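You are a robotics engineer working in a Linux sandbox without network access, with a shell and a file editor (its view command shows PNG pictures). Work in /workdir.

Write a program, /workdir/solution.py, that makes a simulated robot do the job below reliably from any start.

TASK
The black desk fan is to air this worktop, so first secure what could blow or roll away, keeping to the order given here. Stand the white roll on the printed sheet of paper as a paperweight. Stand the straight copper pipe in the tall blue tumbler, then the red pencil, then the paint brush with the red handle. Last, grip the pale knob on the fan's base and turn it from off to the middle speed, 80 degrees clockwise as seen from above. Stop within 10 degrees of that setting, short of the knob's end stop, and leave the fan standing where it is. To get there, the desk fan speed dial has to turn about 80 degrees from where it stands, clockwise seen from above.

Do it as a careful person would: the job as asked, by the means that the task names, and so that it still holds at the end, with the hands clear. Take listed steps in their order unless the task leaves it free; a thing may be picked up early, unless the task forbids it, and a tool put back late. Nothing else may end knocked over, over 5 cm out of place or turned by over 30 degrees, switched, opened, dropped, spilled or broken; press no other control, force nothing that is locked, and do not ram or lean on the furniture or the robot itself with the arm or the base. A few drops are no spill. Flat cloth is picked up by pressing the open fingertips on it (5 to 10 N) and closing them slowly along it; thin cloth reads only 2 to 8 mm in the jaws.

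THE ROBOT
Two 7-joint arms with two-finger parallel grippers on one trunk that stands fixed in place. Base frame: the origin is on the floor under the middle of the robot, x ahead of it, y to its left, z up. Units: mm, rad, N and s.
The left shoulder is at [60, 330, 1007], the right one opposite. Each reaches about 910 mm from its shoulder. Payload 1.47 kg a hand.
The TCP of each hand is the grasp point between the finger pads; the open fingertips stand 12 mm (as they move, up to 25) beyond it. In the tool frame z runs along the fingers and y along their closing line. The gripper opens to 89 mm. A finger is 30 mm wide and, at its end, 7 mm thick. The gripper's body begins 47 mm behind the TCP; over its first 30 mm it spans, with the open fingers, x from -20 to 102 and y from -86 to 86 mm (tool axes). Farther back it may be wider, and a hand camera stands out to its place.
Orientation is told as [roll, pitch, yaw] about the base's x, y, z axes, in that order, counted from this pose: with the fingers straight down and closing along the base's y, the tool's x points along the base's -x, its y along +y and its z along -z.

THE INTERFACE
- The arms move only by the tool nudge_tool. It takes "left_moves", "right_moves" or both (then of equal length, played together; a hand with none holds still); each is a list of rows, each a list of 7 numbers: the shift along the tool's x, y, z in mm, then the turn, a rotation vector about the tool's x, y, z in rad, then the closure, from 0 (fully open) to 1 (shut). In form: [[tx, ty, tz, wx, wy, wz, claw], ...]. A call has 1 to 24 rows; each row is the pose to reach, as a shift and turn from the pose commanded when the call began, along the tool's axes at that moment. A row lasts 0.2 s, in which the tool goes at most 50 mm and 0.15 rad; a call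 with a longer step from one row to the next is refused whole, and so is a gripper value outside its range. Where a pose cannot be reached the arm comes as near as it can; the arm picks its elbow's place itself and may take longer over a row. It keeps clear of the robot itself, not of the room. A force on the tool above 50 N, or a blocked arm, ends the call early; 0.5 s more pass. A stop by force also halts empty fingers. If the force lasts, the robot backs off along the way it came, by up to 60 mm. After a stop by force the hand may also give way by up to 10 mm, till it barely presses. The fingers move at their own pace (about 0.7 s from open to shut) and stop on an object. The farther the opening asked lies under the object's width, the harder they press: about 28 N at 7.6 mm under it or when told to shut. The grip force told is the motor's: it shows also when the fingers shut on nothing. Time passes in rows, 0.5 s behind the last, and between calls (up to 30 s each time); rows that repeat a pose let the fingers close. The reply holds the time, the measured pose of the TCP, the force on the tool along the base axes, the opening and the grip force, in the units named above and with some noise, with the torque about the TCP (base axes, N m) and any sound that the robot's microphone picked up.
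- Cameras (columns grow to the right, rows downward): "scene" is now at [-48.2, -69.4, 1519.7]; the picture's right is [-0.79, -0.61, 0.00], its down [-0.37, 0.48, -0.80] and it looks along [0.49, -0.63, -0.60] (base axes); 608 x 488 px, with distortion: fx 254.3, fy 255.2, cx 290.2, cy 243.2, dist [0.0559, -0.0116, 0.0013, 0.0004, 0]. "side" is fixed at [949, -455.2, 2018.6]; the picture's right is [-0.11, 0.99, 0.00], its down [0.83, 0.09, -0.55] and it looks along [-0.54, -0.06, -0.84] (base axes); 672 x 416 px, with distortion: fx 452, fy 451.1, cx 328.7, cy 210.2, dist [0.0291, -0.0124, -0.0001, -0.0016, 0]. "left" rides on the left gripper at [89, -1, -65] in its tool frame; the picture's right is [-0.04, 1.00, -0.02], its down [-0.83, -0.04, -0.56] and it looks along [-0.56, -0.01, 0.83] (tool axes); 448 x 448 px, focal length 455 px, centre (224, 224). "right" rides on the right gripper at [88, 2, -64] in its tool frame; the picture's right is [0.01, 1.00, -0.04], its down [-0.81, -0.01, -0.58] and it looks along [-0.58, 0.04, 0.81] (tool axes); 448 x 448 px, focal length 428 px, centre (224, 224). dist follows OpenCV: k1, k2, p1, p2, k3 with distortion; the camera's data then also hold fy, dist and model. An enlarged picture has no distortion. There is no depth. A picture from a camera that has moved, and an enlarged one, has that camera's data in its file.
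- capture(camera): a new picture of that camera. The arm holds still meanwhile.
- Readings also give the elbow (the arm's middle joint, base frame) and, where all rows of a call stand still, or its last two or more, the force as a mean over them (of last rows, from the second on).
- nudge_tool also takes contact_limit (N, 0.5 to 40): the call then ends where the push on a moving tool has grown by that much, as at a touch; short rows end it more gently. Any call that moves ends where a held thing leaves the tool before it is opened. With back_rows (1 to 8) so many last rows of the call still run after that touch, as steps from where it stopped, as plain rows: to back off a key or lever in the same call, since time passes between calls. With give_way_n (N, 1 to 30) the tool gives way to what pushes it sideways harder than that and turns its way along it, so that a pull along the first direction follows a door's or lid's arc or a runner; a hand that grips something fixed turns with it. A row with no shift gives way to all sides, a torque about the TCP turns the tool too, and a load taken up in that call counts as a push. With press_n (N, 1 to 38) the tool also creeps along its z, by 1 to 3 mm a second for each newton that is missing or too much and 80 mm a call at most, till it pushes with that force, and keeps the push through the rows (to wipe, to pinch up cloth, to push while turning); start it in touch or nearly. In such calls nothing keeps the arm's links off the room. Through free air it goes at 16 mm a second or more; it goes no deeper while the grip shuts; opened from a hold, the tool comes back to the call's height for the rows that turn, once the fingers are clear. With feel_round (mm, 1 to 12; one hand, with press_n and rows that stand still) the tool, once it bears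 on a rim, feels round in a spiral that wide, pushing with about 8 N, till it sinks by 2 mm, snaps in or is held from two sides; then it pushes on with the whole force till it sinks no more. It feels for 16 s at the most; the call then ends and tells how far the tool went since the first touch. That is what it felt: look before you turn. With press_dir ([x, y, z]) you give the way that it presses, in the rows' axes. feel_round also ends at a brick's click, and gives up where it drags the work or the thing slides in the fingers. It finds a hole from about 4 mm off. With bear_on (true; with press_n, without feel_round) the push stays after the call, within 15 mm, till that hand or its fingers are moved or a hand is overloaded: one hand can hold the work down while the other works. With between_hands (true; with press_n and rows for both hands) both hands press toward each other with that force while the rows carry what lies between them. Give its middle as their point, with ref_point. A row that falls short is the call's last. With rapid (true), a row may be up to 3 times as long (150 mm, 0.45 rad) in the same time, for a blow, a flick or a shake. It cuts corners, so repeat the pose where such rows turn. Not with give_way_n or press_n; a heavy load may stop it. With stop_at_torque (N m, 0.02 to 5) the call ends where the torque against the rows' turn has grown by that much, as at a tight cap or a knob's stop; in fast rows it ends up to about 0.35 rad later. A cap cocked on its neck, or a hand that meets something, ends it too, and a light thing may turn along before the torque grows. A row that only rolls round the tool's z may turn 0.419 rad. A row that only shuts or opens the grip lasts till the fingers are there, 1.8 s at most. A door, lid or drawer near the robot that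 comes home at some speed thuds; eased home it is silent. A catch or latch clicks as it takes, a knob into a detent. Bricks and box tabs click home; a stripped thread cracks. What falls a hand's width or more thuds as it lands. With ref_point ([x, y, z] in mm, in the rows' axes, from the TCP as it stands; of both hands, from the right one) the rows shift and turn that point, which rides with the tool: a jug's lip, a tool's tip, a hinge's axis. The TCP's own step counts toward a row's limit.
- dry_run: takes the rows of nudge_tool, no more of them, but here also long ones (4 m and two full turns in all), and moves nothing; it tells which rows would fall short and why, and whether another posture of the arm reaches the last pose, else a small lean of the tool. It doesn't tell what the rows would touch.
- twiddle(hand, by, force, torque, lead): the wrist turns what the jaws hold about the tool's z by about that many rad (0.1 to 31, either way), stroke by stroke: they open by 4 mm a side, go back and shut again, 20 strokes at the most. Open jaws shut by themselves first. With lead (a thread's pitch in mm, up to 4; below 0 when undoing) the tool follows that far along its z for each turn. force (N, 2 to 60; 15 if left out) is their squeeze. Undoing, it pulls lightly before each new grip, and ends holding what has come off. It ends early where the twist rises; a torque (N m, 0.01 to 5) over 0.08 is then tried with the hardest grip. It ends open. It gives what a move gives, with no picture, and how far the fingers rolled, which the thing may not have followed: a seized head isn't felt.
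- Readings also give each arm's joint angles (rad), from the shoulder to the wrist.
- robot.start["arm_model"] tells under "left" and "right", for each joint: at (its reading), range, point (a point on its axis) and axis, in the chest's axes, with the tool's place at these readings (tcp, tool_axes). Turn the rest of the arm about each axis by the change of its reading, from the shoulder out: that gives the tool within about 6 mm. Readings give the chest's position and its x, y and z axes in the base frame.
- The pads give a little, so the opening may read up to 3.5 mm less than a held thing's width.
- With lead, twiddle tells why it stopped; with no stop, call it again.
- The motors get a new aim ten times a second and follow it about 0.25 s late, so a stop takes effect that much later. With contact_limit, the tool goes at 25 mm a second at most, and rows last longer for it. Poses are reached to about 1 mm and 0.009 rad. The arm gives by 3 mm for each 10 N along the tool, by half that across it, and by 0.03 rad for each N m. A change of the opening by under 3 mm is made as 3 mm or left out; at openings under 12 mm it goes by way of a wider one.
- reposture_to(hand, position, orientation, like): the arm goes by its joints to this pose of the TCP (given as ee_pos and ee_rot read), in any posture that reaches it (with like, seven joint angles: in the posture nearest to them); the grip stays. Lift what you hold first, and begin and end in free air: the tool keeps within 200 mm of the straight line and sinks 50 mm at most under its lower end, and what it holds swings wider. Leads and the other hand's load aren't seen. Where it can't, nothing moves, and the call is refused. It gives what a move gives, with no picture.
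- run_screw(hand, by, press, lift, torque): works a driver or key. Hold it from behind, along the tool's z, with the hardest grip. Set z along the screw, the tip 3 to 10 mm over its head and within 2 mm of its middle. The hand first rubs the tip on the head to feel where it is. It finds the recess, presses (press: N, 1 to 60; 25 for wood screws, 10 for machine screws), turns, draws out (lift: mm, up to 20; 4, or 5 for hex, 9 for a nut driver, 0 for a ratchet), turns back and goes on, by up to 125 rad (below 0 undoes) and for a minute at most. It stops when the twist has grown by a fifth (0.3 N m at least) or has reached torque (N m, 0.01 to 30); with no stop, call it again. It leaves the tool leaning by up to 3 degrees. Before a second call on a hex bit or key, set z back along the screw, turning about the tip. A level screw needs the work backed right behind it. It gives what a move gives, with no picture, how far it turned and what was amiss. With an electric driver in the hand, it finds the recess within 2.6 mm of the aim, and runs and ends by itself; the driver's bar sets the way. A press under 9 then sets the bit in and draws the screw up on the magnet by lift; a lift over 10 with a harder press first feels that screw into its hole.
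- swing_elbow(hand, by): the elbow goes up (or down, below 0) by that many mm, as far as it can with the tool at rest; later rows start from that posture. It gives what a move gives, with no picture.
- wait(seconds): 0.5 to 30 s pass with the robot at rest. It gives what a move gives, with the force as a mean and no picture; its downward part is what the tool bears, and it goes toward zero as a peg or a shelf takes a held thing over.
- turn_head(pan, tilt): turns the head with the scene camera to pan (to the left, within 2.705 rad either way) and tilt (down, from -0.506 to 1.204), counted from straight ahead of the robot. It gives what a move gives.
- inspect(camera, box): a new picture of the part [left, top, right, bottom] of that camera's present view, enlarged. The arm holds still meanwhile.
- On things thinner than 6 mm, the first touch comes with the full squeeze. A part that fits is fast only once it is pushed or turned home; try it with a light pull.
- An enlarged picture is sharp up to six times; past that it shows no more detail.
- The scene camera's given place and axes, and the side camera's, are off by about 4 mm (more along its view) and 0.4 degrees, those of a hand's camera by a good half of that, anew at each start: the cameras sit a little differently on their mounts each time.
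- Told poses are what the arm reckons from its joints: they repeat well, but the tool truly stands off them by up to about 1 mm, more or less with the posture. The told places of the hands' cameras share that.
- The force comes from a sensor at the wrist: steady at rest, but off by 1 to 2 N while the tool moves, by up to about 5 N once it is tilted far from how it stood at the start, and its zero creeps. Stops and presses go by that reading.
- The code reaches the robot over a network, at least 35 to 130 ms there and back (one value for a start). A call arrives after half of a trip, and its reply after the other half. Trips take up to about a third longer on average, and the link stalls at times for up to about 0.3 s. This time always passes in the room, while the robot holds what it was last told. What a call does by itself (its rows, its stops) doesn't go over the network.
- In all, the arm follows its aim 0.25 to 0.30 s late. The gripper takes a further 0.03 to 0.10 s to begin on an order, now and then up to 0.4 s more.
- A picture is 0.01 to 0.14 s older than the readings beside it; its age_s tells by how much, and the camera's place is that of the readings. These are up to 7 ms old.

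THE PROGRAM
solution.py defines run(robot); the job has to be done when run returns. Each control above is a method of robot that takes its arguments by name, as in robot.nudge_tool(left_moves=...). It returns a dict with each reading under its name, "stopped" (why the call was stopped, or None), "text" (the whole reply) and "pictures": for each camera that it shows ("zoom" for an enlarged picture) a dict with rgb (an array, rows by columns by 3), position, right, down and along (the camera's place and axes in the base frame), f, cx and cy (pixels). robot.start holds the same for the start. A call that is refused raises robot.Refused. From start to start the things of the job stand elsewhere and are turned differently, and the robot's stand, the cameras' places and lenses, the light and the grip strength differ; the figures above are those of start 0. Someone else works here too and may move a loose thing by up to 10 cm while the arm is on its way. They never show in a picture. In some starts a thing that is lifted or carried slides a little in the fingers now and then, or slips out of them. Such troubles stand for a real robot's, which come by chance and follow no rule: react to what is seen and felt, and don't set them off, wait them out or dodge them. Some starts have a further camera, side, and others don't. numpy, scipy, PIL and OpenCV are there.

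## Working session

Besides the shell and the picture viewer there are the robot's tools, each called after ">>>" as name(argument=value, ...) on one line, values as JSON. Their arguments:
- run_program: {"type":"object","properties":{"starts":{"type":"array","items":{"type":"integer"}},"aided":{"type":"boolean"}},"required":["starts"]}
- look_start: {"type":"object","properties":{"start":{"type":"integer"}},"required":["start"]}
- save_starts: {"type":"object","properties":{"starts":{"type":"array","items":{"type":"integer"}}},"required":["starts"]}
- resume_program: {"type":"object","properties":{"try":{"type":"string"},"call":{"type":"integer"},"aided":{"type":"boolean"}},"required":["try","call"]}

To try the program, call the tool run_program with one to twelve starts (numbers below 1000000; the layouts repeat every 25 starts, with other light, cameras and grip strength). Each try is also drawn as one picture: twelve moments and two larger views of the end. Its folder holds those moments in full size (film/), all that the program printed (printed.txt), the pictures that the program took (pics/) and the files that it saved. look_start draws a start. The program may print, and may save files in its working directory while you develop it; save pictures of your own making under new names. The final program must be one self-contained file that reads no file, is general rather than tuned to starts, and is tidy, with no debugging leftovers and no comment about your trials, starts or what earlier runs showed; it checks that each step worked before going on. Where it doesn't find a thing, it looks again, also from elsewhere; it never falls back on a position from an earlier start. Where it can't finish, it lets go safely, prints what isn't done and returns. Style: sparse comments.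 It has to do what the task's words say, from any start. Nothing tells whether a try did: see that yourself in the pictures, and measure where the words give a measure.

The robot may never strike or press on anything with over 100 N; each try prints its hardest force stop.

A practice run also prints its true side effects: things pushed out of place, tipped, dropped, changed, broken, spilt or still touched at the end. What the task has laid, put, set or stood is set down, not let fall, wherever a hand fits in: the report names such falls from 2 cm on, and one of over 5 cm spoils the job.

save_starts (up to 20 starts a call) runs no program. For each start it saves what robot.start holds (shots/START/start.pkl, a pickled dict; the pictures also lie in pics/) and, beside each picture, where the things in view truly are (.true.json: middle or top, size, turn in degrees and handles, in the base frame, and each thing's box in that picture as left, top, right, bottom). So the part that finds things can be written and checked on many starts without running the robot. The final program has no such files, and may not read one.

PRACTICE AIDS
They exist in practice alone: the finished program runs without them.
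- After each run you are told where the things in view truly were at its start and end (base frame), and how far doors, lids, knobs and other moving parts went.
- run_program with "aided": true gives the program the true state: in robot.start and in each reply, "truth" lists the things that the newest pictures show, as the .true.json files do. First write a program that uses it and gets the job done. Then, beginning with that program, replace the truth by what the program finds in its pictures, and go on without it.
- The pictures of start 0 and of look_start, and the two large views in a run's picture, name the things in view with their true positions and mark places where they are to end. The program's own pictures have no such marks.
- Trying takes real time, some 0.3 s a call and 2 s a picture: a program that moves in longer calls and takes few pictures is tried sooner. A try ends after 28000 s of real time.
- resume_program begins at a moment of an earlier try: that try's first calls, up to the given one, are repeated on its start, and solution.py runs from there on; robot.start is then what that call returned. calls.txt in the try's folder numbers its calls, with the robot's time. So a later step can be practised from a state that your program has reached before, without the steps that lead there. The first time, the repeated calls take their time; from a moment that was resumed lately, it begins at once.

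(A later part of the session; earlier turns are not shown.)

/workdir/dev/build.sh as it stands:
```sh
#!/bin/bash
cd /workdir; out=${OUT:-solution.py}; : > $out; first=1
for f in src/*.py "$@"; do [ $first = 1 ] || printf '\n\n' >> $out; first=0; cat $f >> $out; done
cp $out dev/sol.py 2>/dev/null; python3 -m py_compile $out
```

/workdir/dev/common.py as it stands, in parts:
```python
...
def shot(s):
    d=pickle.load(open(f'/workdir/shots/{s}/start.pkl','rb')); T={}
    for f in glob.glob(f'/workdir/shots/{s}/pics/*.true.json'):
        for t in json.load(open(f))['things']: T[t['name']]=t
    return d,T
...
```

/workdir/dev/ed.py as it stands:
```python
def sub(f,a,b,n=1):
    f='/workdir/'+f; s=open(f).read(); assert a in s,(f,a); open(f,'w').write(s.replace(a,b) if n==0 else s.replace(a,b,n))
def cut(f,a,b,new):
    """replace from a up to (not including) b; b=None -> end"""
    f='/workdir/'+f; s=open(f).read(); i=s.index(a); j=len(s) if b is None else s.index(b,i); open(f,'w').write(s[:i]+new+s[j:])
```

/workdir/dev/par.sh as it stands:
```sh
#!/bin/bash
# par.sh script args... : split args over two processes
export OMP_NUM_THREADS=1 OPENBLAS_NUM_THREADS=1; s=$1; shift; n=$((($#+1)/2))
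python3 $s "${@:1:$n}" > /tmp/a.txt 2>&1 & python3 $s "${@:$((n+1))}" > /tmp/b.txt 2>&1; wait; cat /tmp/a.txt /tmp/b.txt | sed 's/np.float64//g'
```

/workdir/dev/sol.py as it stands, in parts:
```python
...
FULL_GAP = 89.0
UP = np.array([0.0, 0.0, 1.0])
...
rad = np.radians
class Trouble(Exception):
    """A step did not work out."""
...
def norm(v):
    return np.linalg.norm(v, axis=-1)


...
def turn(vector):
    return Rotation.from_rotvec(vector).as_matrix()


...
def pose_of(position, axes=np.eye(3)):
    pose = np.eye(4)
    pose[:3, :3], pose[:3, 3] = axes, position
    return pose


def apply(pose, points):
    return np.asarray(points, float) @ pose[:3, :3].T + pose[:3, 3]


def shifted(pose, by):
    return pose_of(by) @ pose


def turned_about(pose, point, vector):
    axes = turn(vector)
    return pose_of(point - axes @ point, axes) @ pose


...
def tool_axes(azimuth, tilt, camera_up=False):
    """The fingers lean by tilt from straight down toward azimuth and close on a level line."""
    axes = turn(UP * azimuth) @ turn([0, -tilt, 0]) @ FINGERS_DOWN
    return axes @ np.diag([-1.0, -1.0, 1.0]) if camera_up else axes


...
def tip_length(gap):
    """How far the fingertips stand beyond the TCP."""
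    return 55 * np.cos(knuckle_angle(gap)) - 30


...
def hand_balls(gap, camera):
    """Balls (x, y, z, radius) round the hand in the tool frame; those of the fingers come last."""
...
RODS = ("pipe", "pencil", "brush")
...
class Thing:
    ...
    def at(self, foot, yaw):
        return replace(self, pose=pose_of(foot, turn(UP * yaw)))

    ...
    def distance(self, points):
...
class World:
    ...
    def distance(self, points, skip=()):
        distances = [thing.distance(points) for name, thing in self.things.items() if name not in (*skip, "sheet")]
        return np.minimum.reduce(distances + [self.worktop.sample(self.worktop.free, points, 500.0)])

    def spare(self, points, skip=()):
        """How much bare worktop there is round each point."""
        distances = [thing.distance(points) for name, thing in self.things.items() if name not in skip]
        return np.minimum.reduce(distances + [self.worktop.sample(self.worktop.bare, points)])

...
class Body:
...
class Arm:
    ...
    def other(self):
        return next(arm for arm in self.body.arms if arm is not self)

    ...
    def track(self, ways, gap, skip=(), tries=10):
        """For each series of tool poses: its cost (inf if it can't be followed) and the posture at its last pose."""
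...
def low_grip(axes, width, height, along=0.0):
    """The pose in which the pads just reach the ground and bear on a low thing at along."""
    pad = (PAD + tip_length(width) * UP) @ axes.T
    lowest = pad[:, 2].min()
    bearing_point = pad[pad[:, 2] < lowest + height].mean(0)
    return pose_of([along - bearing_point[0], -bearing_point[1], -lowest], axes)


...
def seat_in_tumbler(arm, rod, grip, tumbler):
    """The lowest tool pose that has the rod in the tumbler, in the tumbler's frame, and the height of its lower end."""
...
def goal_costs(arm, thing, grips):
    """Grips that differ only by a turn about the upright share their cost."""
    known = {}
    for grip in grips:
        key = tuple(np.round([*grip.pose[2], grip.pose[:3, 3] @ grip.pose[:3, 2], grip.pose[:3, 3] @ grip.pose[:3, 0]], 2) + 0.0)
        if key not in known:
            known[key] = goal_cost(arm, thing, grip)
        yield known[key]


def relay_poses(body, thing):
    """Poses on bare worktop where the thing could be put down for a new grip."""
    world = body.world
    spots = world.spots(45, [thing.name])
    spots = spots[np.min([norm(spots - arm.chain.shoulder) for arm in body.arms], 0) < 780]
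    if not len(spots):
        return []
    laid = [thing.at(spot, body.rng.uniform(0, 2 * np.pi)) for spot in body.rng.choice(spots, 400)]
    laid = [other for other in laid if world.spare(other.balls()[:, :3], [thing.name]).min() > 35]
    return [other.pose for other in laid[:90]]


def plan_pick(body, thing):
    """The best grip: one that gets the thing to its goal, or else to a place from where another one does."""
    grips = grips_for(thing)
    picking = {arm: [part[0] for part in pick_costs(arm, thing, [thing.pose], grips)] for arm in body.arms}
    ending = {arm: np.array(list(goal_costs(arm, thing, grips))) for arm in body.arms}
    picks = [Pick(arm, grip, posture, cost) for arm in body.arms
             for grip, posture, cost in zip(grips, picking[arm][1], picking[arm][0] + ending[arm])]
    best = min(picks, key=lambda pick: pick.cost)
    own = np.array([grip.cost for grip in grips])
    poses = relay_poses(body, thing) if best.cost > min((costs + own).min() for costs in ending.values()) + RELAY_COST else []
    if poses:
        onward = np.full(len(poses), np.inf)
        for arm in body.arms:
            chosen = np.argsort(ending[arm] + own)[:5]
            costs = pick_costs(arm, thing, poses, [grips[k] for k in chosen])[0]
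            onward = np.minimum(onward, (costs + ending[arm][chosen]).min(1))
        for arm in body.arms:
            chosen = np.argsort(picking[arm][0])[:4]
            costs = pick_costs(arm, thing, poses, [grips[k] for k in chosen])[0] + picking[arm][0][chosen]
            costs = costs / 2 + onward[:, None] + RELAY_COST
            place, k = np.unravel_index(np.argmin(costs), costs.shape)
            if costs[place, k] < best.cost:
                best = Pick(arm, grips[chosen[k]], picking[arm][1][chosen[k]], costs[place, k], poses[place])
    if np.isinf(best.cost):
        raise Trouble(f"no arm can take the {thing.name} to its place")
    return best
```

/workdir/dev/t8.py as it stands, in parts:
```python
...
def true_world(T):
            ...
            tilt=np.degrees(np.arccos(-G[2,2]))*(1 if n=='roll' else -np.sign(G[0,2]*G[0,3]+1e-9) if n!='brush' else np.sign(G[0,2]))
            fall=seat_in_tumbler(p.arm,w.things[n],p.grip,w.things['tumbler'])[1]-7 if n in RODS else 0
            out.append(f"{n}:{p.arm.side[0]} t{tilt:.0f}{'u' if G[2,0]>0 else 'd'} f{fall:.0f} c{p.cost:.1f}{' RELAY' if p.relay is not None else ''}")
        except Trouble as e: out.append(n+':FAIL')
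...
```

```bash
cd /workdir && cat > src/g_plan.py <<'E'
# ---------------------------------------------------------------- choosing grips and places

PAD = np.array([[x, 0, -z] for x in np.linspace(-15, 15, 31) for z in range(37)], float)
HOVER = 40.0
RELAY_COST = 3.0
FALL_COST = 0.05


@dataclass
class Grip:
    """The tool's pose in the held thing's frame. Jaws set on with a skew swing the thing into line as they close."""
    pose: np.ndarray
    width: float
    cost: float
    along: float = 0.0
    skew: float = 0.0

    def on(self, pose):
        return pose @ turned_about(self.pose, np.array([self.along, 0, 0]), UP * self.skew)


@dataclass
class Pick:
    arm: Arm
    grip: Grip
    posture: np.ndarray
    cost: float
    relay: np.ndarray = None


@dataclass
class Seat:
    """Where a rod is let go: the tool's pose and the rod's lower end, in the tumbler's frame."""
    pose: np.ndarray
    end: np.ndarray


def opening_for(thing, skew=0.0):
    return min(FULL_GAP, thing.size[1] + 26 + 20 * abs(skew))


def release_gap(rod):
    return rod.size[1] + (20 if rod.name == "brush" else 6)


def lowest_corner(axes, gap):
    """The height of the pads' lowest corner, counted from the TCP."""
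    return ((PAD + tip_length(gap) * UP) @ axes[2]).min()


def low_grip(axes, width, height, along=0.0):
    """The pose in which the pads just reach the ground and bear on a low thing at along."""
    pad, lowest = (PAD + tip_length(width) * UP) @ axes.T, lowest_corner(axes, width)
    x, y, _ = pad[pad[:, 2] < lowest + height].mean(0)
    return pose_of([along - x, -y, -lowest], axes)


def grips_for(thing, skews=(0,)):
    length, width, height = thing.size
    grips = []
    if thing.name == "roll":
        for azimuth, tilt, camera_up in product(range(0, 360 if thing.upright else 1, 15), range(0, 81, 20), (False, True)):
            axes = tool_axes(rad(azimuth), rad(tilt), camera_up)
            grips.append(Grip(pose_of((height - 24) * UP - 3 * axes[:, 2], axes), width, (tilt / 80) ** 2))
        return grips
    if thing.name == "brush":
        places = [(-0.3, width, 0), (-0.19, width, 0), (-0.42, width, 2), (0.12, 0.4 * width, 0), (0.36, 0.6 * width, 1)]
    else:
        places = [(share, width, 0) for share in (-0.38, -0.2, 0, 0.2, 0.38)]
    for (share, width, cost), tilt, camera_up in product(places, range(-60, 61, 15), (False, True)):
        pose = low_grip(tool_axes(0.0, rad(tilt), camera_up), width, height, share * length)
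        grips += [Grip(pose, width, cost + (tilt / 60) ** 4, share * length, rad(skew)) for skew in skews]
    return grips


def pick_way(goal):
    """From the grip straight up, then back to where the hand's camera sees the place."""
    return [goal] + [shifted(goal, HOVER * UP - back * goal[:3, 2]) for back in (0, 25, 50, 75)]


def placing_way(goal):
    """Covers the empty hand's way out, and ends over the place."""
    way = pick_way(goal)
    return way[::-1] + way[1:2]


def pick_costs(arm, thing, poses, grips):
    ways = [pick_way(grip.on(pose)) for pose in poses for grip in grips]
    costs, postures = arm.track(ways, opening_for(thing, grips[0].skew), [thing.name], tries=8)
    costs = costs.reshape(len(poses), -1) + [grip.cost for grip in grips]
    return costs, postures.reshape(len(poses), -1, 7)


def sheet_places(world, roll):
    """Poses for the roll on the sheet, and their costs."""
    offsets = np.array([[0, 0, 0], [-25, 0, 0], [25, 0, 0], [-50, 0, 0], [50, 0, 0], [0, -20, 0], [0, 20, 0]])
    feet = apply(world.things["sheet"].pose, offsets)
    costs = norm(offsets) / 12 + np.maximum(0, roll.size[0] / 2 + 8 - world.distance(feet, ["roll"]))
    return [pose_of(foot, turn(UP * yaw)) for foot in feet for yaw in rad(range(0, 360, 30))], np.repeat(costs, 12)


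def spare_places(body, thing):
    """Poses on bare worktop where the thing could be put down for a new grip."""
    world = body.world
    spots = world.spots(45, [thing.name])
    spots = spots[np.min([norm(spots - arm.chain.shoulder) for arm in body.arms], 0) < 780]
    if not len(spots):
        return []
    laid = [thing.at(spot, body.rng.uniform(0, 2 * np.pi)) for spot in body.rng.choice(spots, 400)]
    return [other.pose for other in laid if world.spare(other.balls()[:, :3], [thing.name]).min() > 35][:90]


def seat_for(arm, rod, grip, offset=np.zeros(3)):
    """The deepest seat, that far off the tumbler's axis, at which the hand stays clear of the rim."""
    tumbler = replace(arm.world.things["tumbler"], pose=np.eye(4))
    sign = -1 if rod.name != "brush" and grip.along > 0 else 1
    upright = pose_of(offset, turn([0, sign * np.pi / 2, 0])) @ shifted(grip.pose, -rod.size * [sign, 0, 1] / 2)
    balls, heights = hand_balls(release_gap(rod), arm.camera), np.arange(tumbler.size[2] + 80, 9, -2.0)
    clear = (tumbler.distance(apply(upright, balls[:, :3]) + heights[:, None, None] * UP) - balls[:, 3]).min(1) > 3
    lift = heights[max(np.cumprod(clear).sum() - 1, 0)] * UP
    return Seat(shifted(upright, lift), offset + lift)


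def highest_release(rod, tumbler):
    """With its lower end no higher than this, the rod's middle lies well under the rim."""
    return tumbler.size[2] - rod.size[0] / 2 - 15


def seat_cost(seat, rod, tumbler):
    return FALL_COST * seat.end[2] if seat.end[2] < highest_release(rod, tumbler) else np.inf


def seat_way(seat, tumbler, yaw):
    """From the seat up, over to the tumbler's axis, and out of its mouth."""
    rim = tumbler.size[2]
    ends = [*np.linspace(seat.end, [*seat.end[:2], rim - 38], 3), (rim - 15) * UP, (rim + 30) * UP]
    return [pose_of(tumbler.foot, turn(UP * yaw)) @ shifted(seat.pose, end - seat.end) for end in ends]


def goal_cost(arm, thing, grip):
    if thing.name == "roll":
        places, costs = sheet_places(arm.world, thing)
        return (arm.track([pick_way(place @ grip.pose) for place in places], FULL_GAP, ["roll"], tries=8)[0] + costs).min()
    tumbler, seat = arm.world.things["tumbler"], seat_for(arm, thing, grip)
    cost = seat_cost(seat, thing, tumbler)
    if np.isinf(cost):
        return cost
    ways = [seat_way(seat, tumbler, yaw) for yaw in rad(range(0, 360, 20))]
    return cost + arm.track(ways, release_gap(thing), [thing.name, "tumbler"], tries=8)[0].min()


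def goal_costs(arm, thing, grips):
    """Grips that differ only by a turn about the upright share their cost."""
    keys = [tuple(np.round([*grip.pose[2], grip.pose[:3, 3] @ grip.pose[:3, 2], grip.pose[:3, 3] @ grip.pose[:3, 0]], 2))
            for grip in grips]
    costs = {key: goal_cost(arm, thing, grip) for key, grip in dict(zip(keys, grips)).items()}
    return np.array([costs[key] for key in keys])


def best_pick(body, thing, grips):
    """The grip that gets the thing to its goal, or else to a place from where another one does."""
    picking = {arm: [part[0] for part in pick_costs(arm, thing, [thing.pose], grips)] for arm in body.arms}
    ending = {arm: goal_costs(arm, thing, grips) for arm in body.arms}
    picks = [Pick(arm, grip, posture, cost) for arm in body.arms
             for grip, posture, cost in zip(grips, picking[arm][1], picking[arm][0] + ending[arm])]
    best = min(picks, key=lambda pick: pick.cost)
    own, square = np.array([grip.cost for grip in grips]), [replace(grip, skew=0.0) for grip in grips]
    places = spare_places(body, thing)
    if not places or best.cost < min((costs + own).min() for costs in ending.values()) + RELAY_COST:
        return best
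    onward = np.full(len(places), np.inf)
    for arm in body.arms:
        chosen = np.argsort(ending[arm] + own)[:5]
        costs = pick_costs(arm, thing, places, [square[k] for k in chosen])[0]
        onward = np.minimum(onward, (costs + ending[arm][chosen]).min(1))
    for arm in body.arms:
        chosen = np.argsort(picking[arm][0])[:4]
        costs = pick_costs(arm, thing, places, [square[k] for k in chosen])[0] + picking[arm][0][chosen]
        costs = costs / 2 + onward[:, None] + RELAY_COST
        place, k = np.unravel_index(np.argmin(costs), costs.shape)
        if costs[place, k] < best.cost:
            best = Pick(arm, grips[chosen[k]], picking[arm][1][chosen[k]], costs[place, k], places[place])
    return best


def plan_pick(body, thing):
    for skews in [(0,), (-25, 25), (-50, 50)] if thing.name in RODS else [(0,)]:
        pick = best_pick(body, thing, grips_for(thing, skews))
        if np.isfinite(pick.cost):
            return pick
    raise Trouble(f"no arm can take the {thing.name} to its place")


def knob_ways(knob, angle):
    """Ways back from the end of a clockwise stroke to its start, each with a step away at both ends."""
    width, _, height = knob.size
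    ways = []
    for tilt, camera_up, azimuth in product(range(45, 86, 10), (False, True), range(0, 360, 10)):
        grip = shifted(low_grip(tool_axes(rad(azimuth), rad(tilt), camera_up), width, height / 2), knob.foot + 3 * UP)
        arc = [turned_about(grip, knob.foot, -UP * part) for part in np.linspace(angle, 0, 7)]
        last, first = [shifted(pose, 10 * UP - 50 * pose[:3, 2]) for pose in (arc[0], grip)]
        ways.append([last, *arc, first])
    return ways
E
python3 - <<'E'
import sys; sys.path.insert(0,'dev')
from ed import *
sub('dev/t8.py',"seat_in_tumbler(p.arm,w.things[n],p.grip,w.things['tumbler'])[1]-7","seat_for(p.arm,w.things[n],p.grip).end[2]-5")
sub('dev/t8.py',"{' RELAY' if p.relay is not None else ''}","{' RELAY' if p.relay is not None else ''}{' SKEW' if p.grip.skew else ''}")
E
dev/build.sh; cd dev; time ./par.sh t8.py $(seq 0 24)
```

```text
0 roll:r t40u f0 c0.7 | pipe:r t15u f81 c4.7 | pencil:r t15u f81 c4.7 | brush:r t-30u f19 c1.9 3
1 roll:l t40u f0 c0.6 | pipe:l t30d f78 c4.6 | pencil:l t15d f82 c4.7 | brush:l t30u f18 c1.7 6
2 roll:l t20u f0 c0.4 | pipe:l t30d f79 c5.0 | pencil:l t15u f83 c4.8 | brush:l t-15u f19 c1.8 5
3 roll:l t80u f0 c1.9 | pipe:l t15d f80 c4.7 | pencil:r t15u f80 c4.7 | brush:l t15u f18 c1.6 10
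4 roll:r t60u f0 c1.1 | pipe:r t15d f76 c4.5 | pencil:r t15d f78 c4.5 | brush:r t45u f6 c1.3 5
5 roll:l t60u f0 c1.1 | pipe:l t15u f80 c4.7 | pencil:l t15u f80 c4.7 | brush:l t45u f6 c1.3 5
6 roll:r t20u f0 c0.4 | pipe:r t30u f78 c4.7 | pencil:r t15d f80 c4.6 | brush:r t-15u f18 c1.6 6
7 roll:l t60u f0 c2.0 | pipe:l t-0d f83 c4.9 | pencil:l t15d f79 c4.6 | brush:l t15u f5 c3.0 4
8 roll:l t60u f0 c1.1 | pipe:l t15u f83 c4.8 | pencil:l t60u f71 c6.8 SKEW | brush:l t15u f19 c1.7 11
9 roll:l t40u f0 c0.7 | pipe:l t-0d f84 c4.9 | pencil:l t30d f78 c4.6 | brush:l t45u f6 c1.3 5
10 roll:l t20u f0 c0.4 | pipe:l t30d f79 c4.7 | pencil:l t15u f83 c4.9 | brush:l t15u f19 c1.6 7
11 roll:l t40u f0 c0.6 | pipe:l t30u f78 c4.6 | pencil:l t15d f82 c4.8 | brush:l t30u f18 c1.6 10
12 roll:l t60u f0 c1.3 | pipe:l t-0d f84 c4.9 | pencil:l t15d f78 c4.6 | brush:l t-30d f234 c4.7 RELAY 7
13 roll:r t40u f0 c0.7 | pipe:r t30u f81 c4.8 | pencil:r t15u f79 c4.6 | brush:r t-45u f107 c5.3 RELAY 5
14 roll:l t80u f0 c1.9 | pipe:r t30d f79 c4.7 | pencil:r t15u f81 c4.7 | brush:r t45u f17 c1.9 5
15 roll:r t40u f0 c0.6 | pipe:r t30u f78 c4.7 | pencil:r t15u f82 c4.8 | brush:r t-15u f18 c1.6 5
16 roll:l t20u f0 c0.4 | pipe:l t30d f80 c4.7 | pencil:l t15u f82 c4.9 | brush:l t-15u f20 c1.7 11
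17 roll:l t20u f0 c0.5 | pipe:l t30u f79 c4.8 | pencil:l t15d f83 c4.8 | brush:l t0d f19 c1.6 8
18 roll:l t20u f0 c0.5 | pipe:l t15u f76 c4.5 | pencil:l t45u f72 c4.6 | brush:l t45u f6 c1.5 7
19 roll:l t80u f0 c3.2 | pipe:r t15d f78 c4.7 | pencil:l t15u f78 c4.6 | brush:l t-15u f104 c4.5 RELAY 12
20 roll:l t20u f0 c0.6 | pipe:l t30d f81 c4.8 | pencil:l t15d f85 c4.9 | brush:l t0d f19 c1.6 8
21 roll:l t40u f0 c0.6 | pipe:l t45u f76 c4.8 | pencil:l t15d f84 c4.8 | brush:l t0d f18 c1.6 9
22 roll:r t40u f0 c1.0 | pipe:r t15d f83 c4.8 | pencil:r t15d f81 c4.7 | brush:r t15u f19 c1.6 5
23 roll:l t40u f0 c0.8 | pipe:l t-0d f94 c5.4 | pencil:l t15u f84 c4.8 | brush:l t15u f20 c1.6 9
24 roll:l t40u f0 c0.6 | pipe:l t30u f80 c4.7 | pencil:l t15u f82 c4.8 | brush:l t15u f20 c1.6 9
real	1m33.650s
user	2m46.898s
sys	0m2.364s
```

```bash
cd /workdir && cat > dev/t13.py <<'E'
from t8 import *
d,T=shot(1); w,k=true_world(T); r=Fake(d); body=Body(r,w); arm=body.arms[0]
print(w.things['tumbler'].size,w.things['pipe'].size)
for n in ('pipe','pencil'):
  th=w.things[n]
  for share in (-0.38,-0.43):
    for tilt,cu in product((0,15,30,45,60,70),(False,True)):
        g=Grip(low_grip(tool_axes(0.,rad(tilt),cu),th.size[1],th.size[2],share*th.size[0]),14,0,share*th.size[0])
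        print(n,share,tilt,cu,[int(seat_for(arm,th,g,np.array([x,y,0.])).end[2])-5 for x,y in ((0,0),(-8,0),(-12,0),(-16,0),(8,0),(16,0),(0,14),(-10,10),(10,10))])
E
cd dev; python3 t13.py | head -25
```

```text
[ 77.  75. 187.] [125.  12.  15.]
pipe -0.38 0 False [92, 86, 88, 86, 92, 92, 92, 90, 92]
pipe -0.38 0 True [92, 86, 88, 86, 92, 92, 92, 90, 92]
pipe -0.38 15 False [86, 84, 78, 78, 88, 90, 90, 86, 90]
pipe -0.38 15 True [86, 84, 78, 78, 88, 90, 90, 86, 90]
pipe -0.38 30 False [78, 78, 76, 70, 88, 92, 92, 80, 94]
pipe -0.38 30 True [78, 78, 76, 70, 88, 92, 92, 80, 94]
pipe -0.38 45 False [82, 72, 70, 62, 86, 96, 96, 80, 96]
pipe -0.38 45 True [82, 72, 70, 62, 86, 96, 96, 80, 96]
pipe -0.38 60 False [80, 66, 56, 54, 94, 96, 96, 80, 96]
pipe -0.38 60 True [80, 66, 56, 54, 94, 96, 96, 80, 96]
pipe -0.38 70 False [78, 56, 52, 50, 96, 96, 96, 82, 96]
pipe -0.38 70 True [78, 56, 52, 50, 96, 96, 96, 82, 96]
pipe -0.43 0 False [86, 80, 80, 80, 86, 86, 86, 84, 86]
pipe -0.43 0 True [86, 80, 80, 80, 86, 86, 86, 84, 86]
pipe -0.43 15 False [78, 78, 72, 72, 82, 84, 84, 78, 84]
pipe -0.43 15 True [78, 78, 72, 72, 82, 84, 84, 78, 84]
pipe -0.43 30 False [72, 72, 70, 64, 82, 86, 86, 74, 88]
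pipe -0.43 30 True [72, 72, 70, 64, 82, 86, 86, 74, 88]
pipe -0.43 45 False [76, 66, 64, 56, 78, 90, 88, 74, 90]
pipe -0.43 45 True [76, 66, 64, 56, 78, 90, 88, 74, 90]
pipe -0.43 60 False [74, 60, 50, 48, 88, 90, 90, 74, 90]
pipe -0.43 60 True [74, 60, 50, 48, 88, 90, 90, 74, 90]
pipe -0.43 70 False [72, 48, 46, 44, 90, 90, 90, 76, 90]
pipe -0.43 70 True [72, 48, 46, 44, 90, 90, 90, 76, 90]
```

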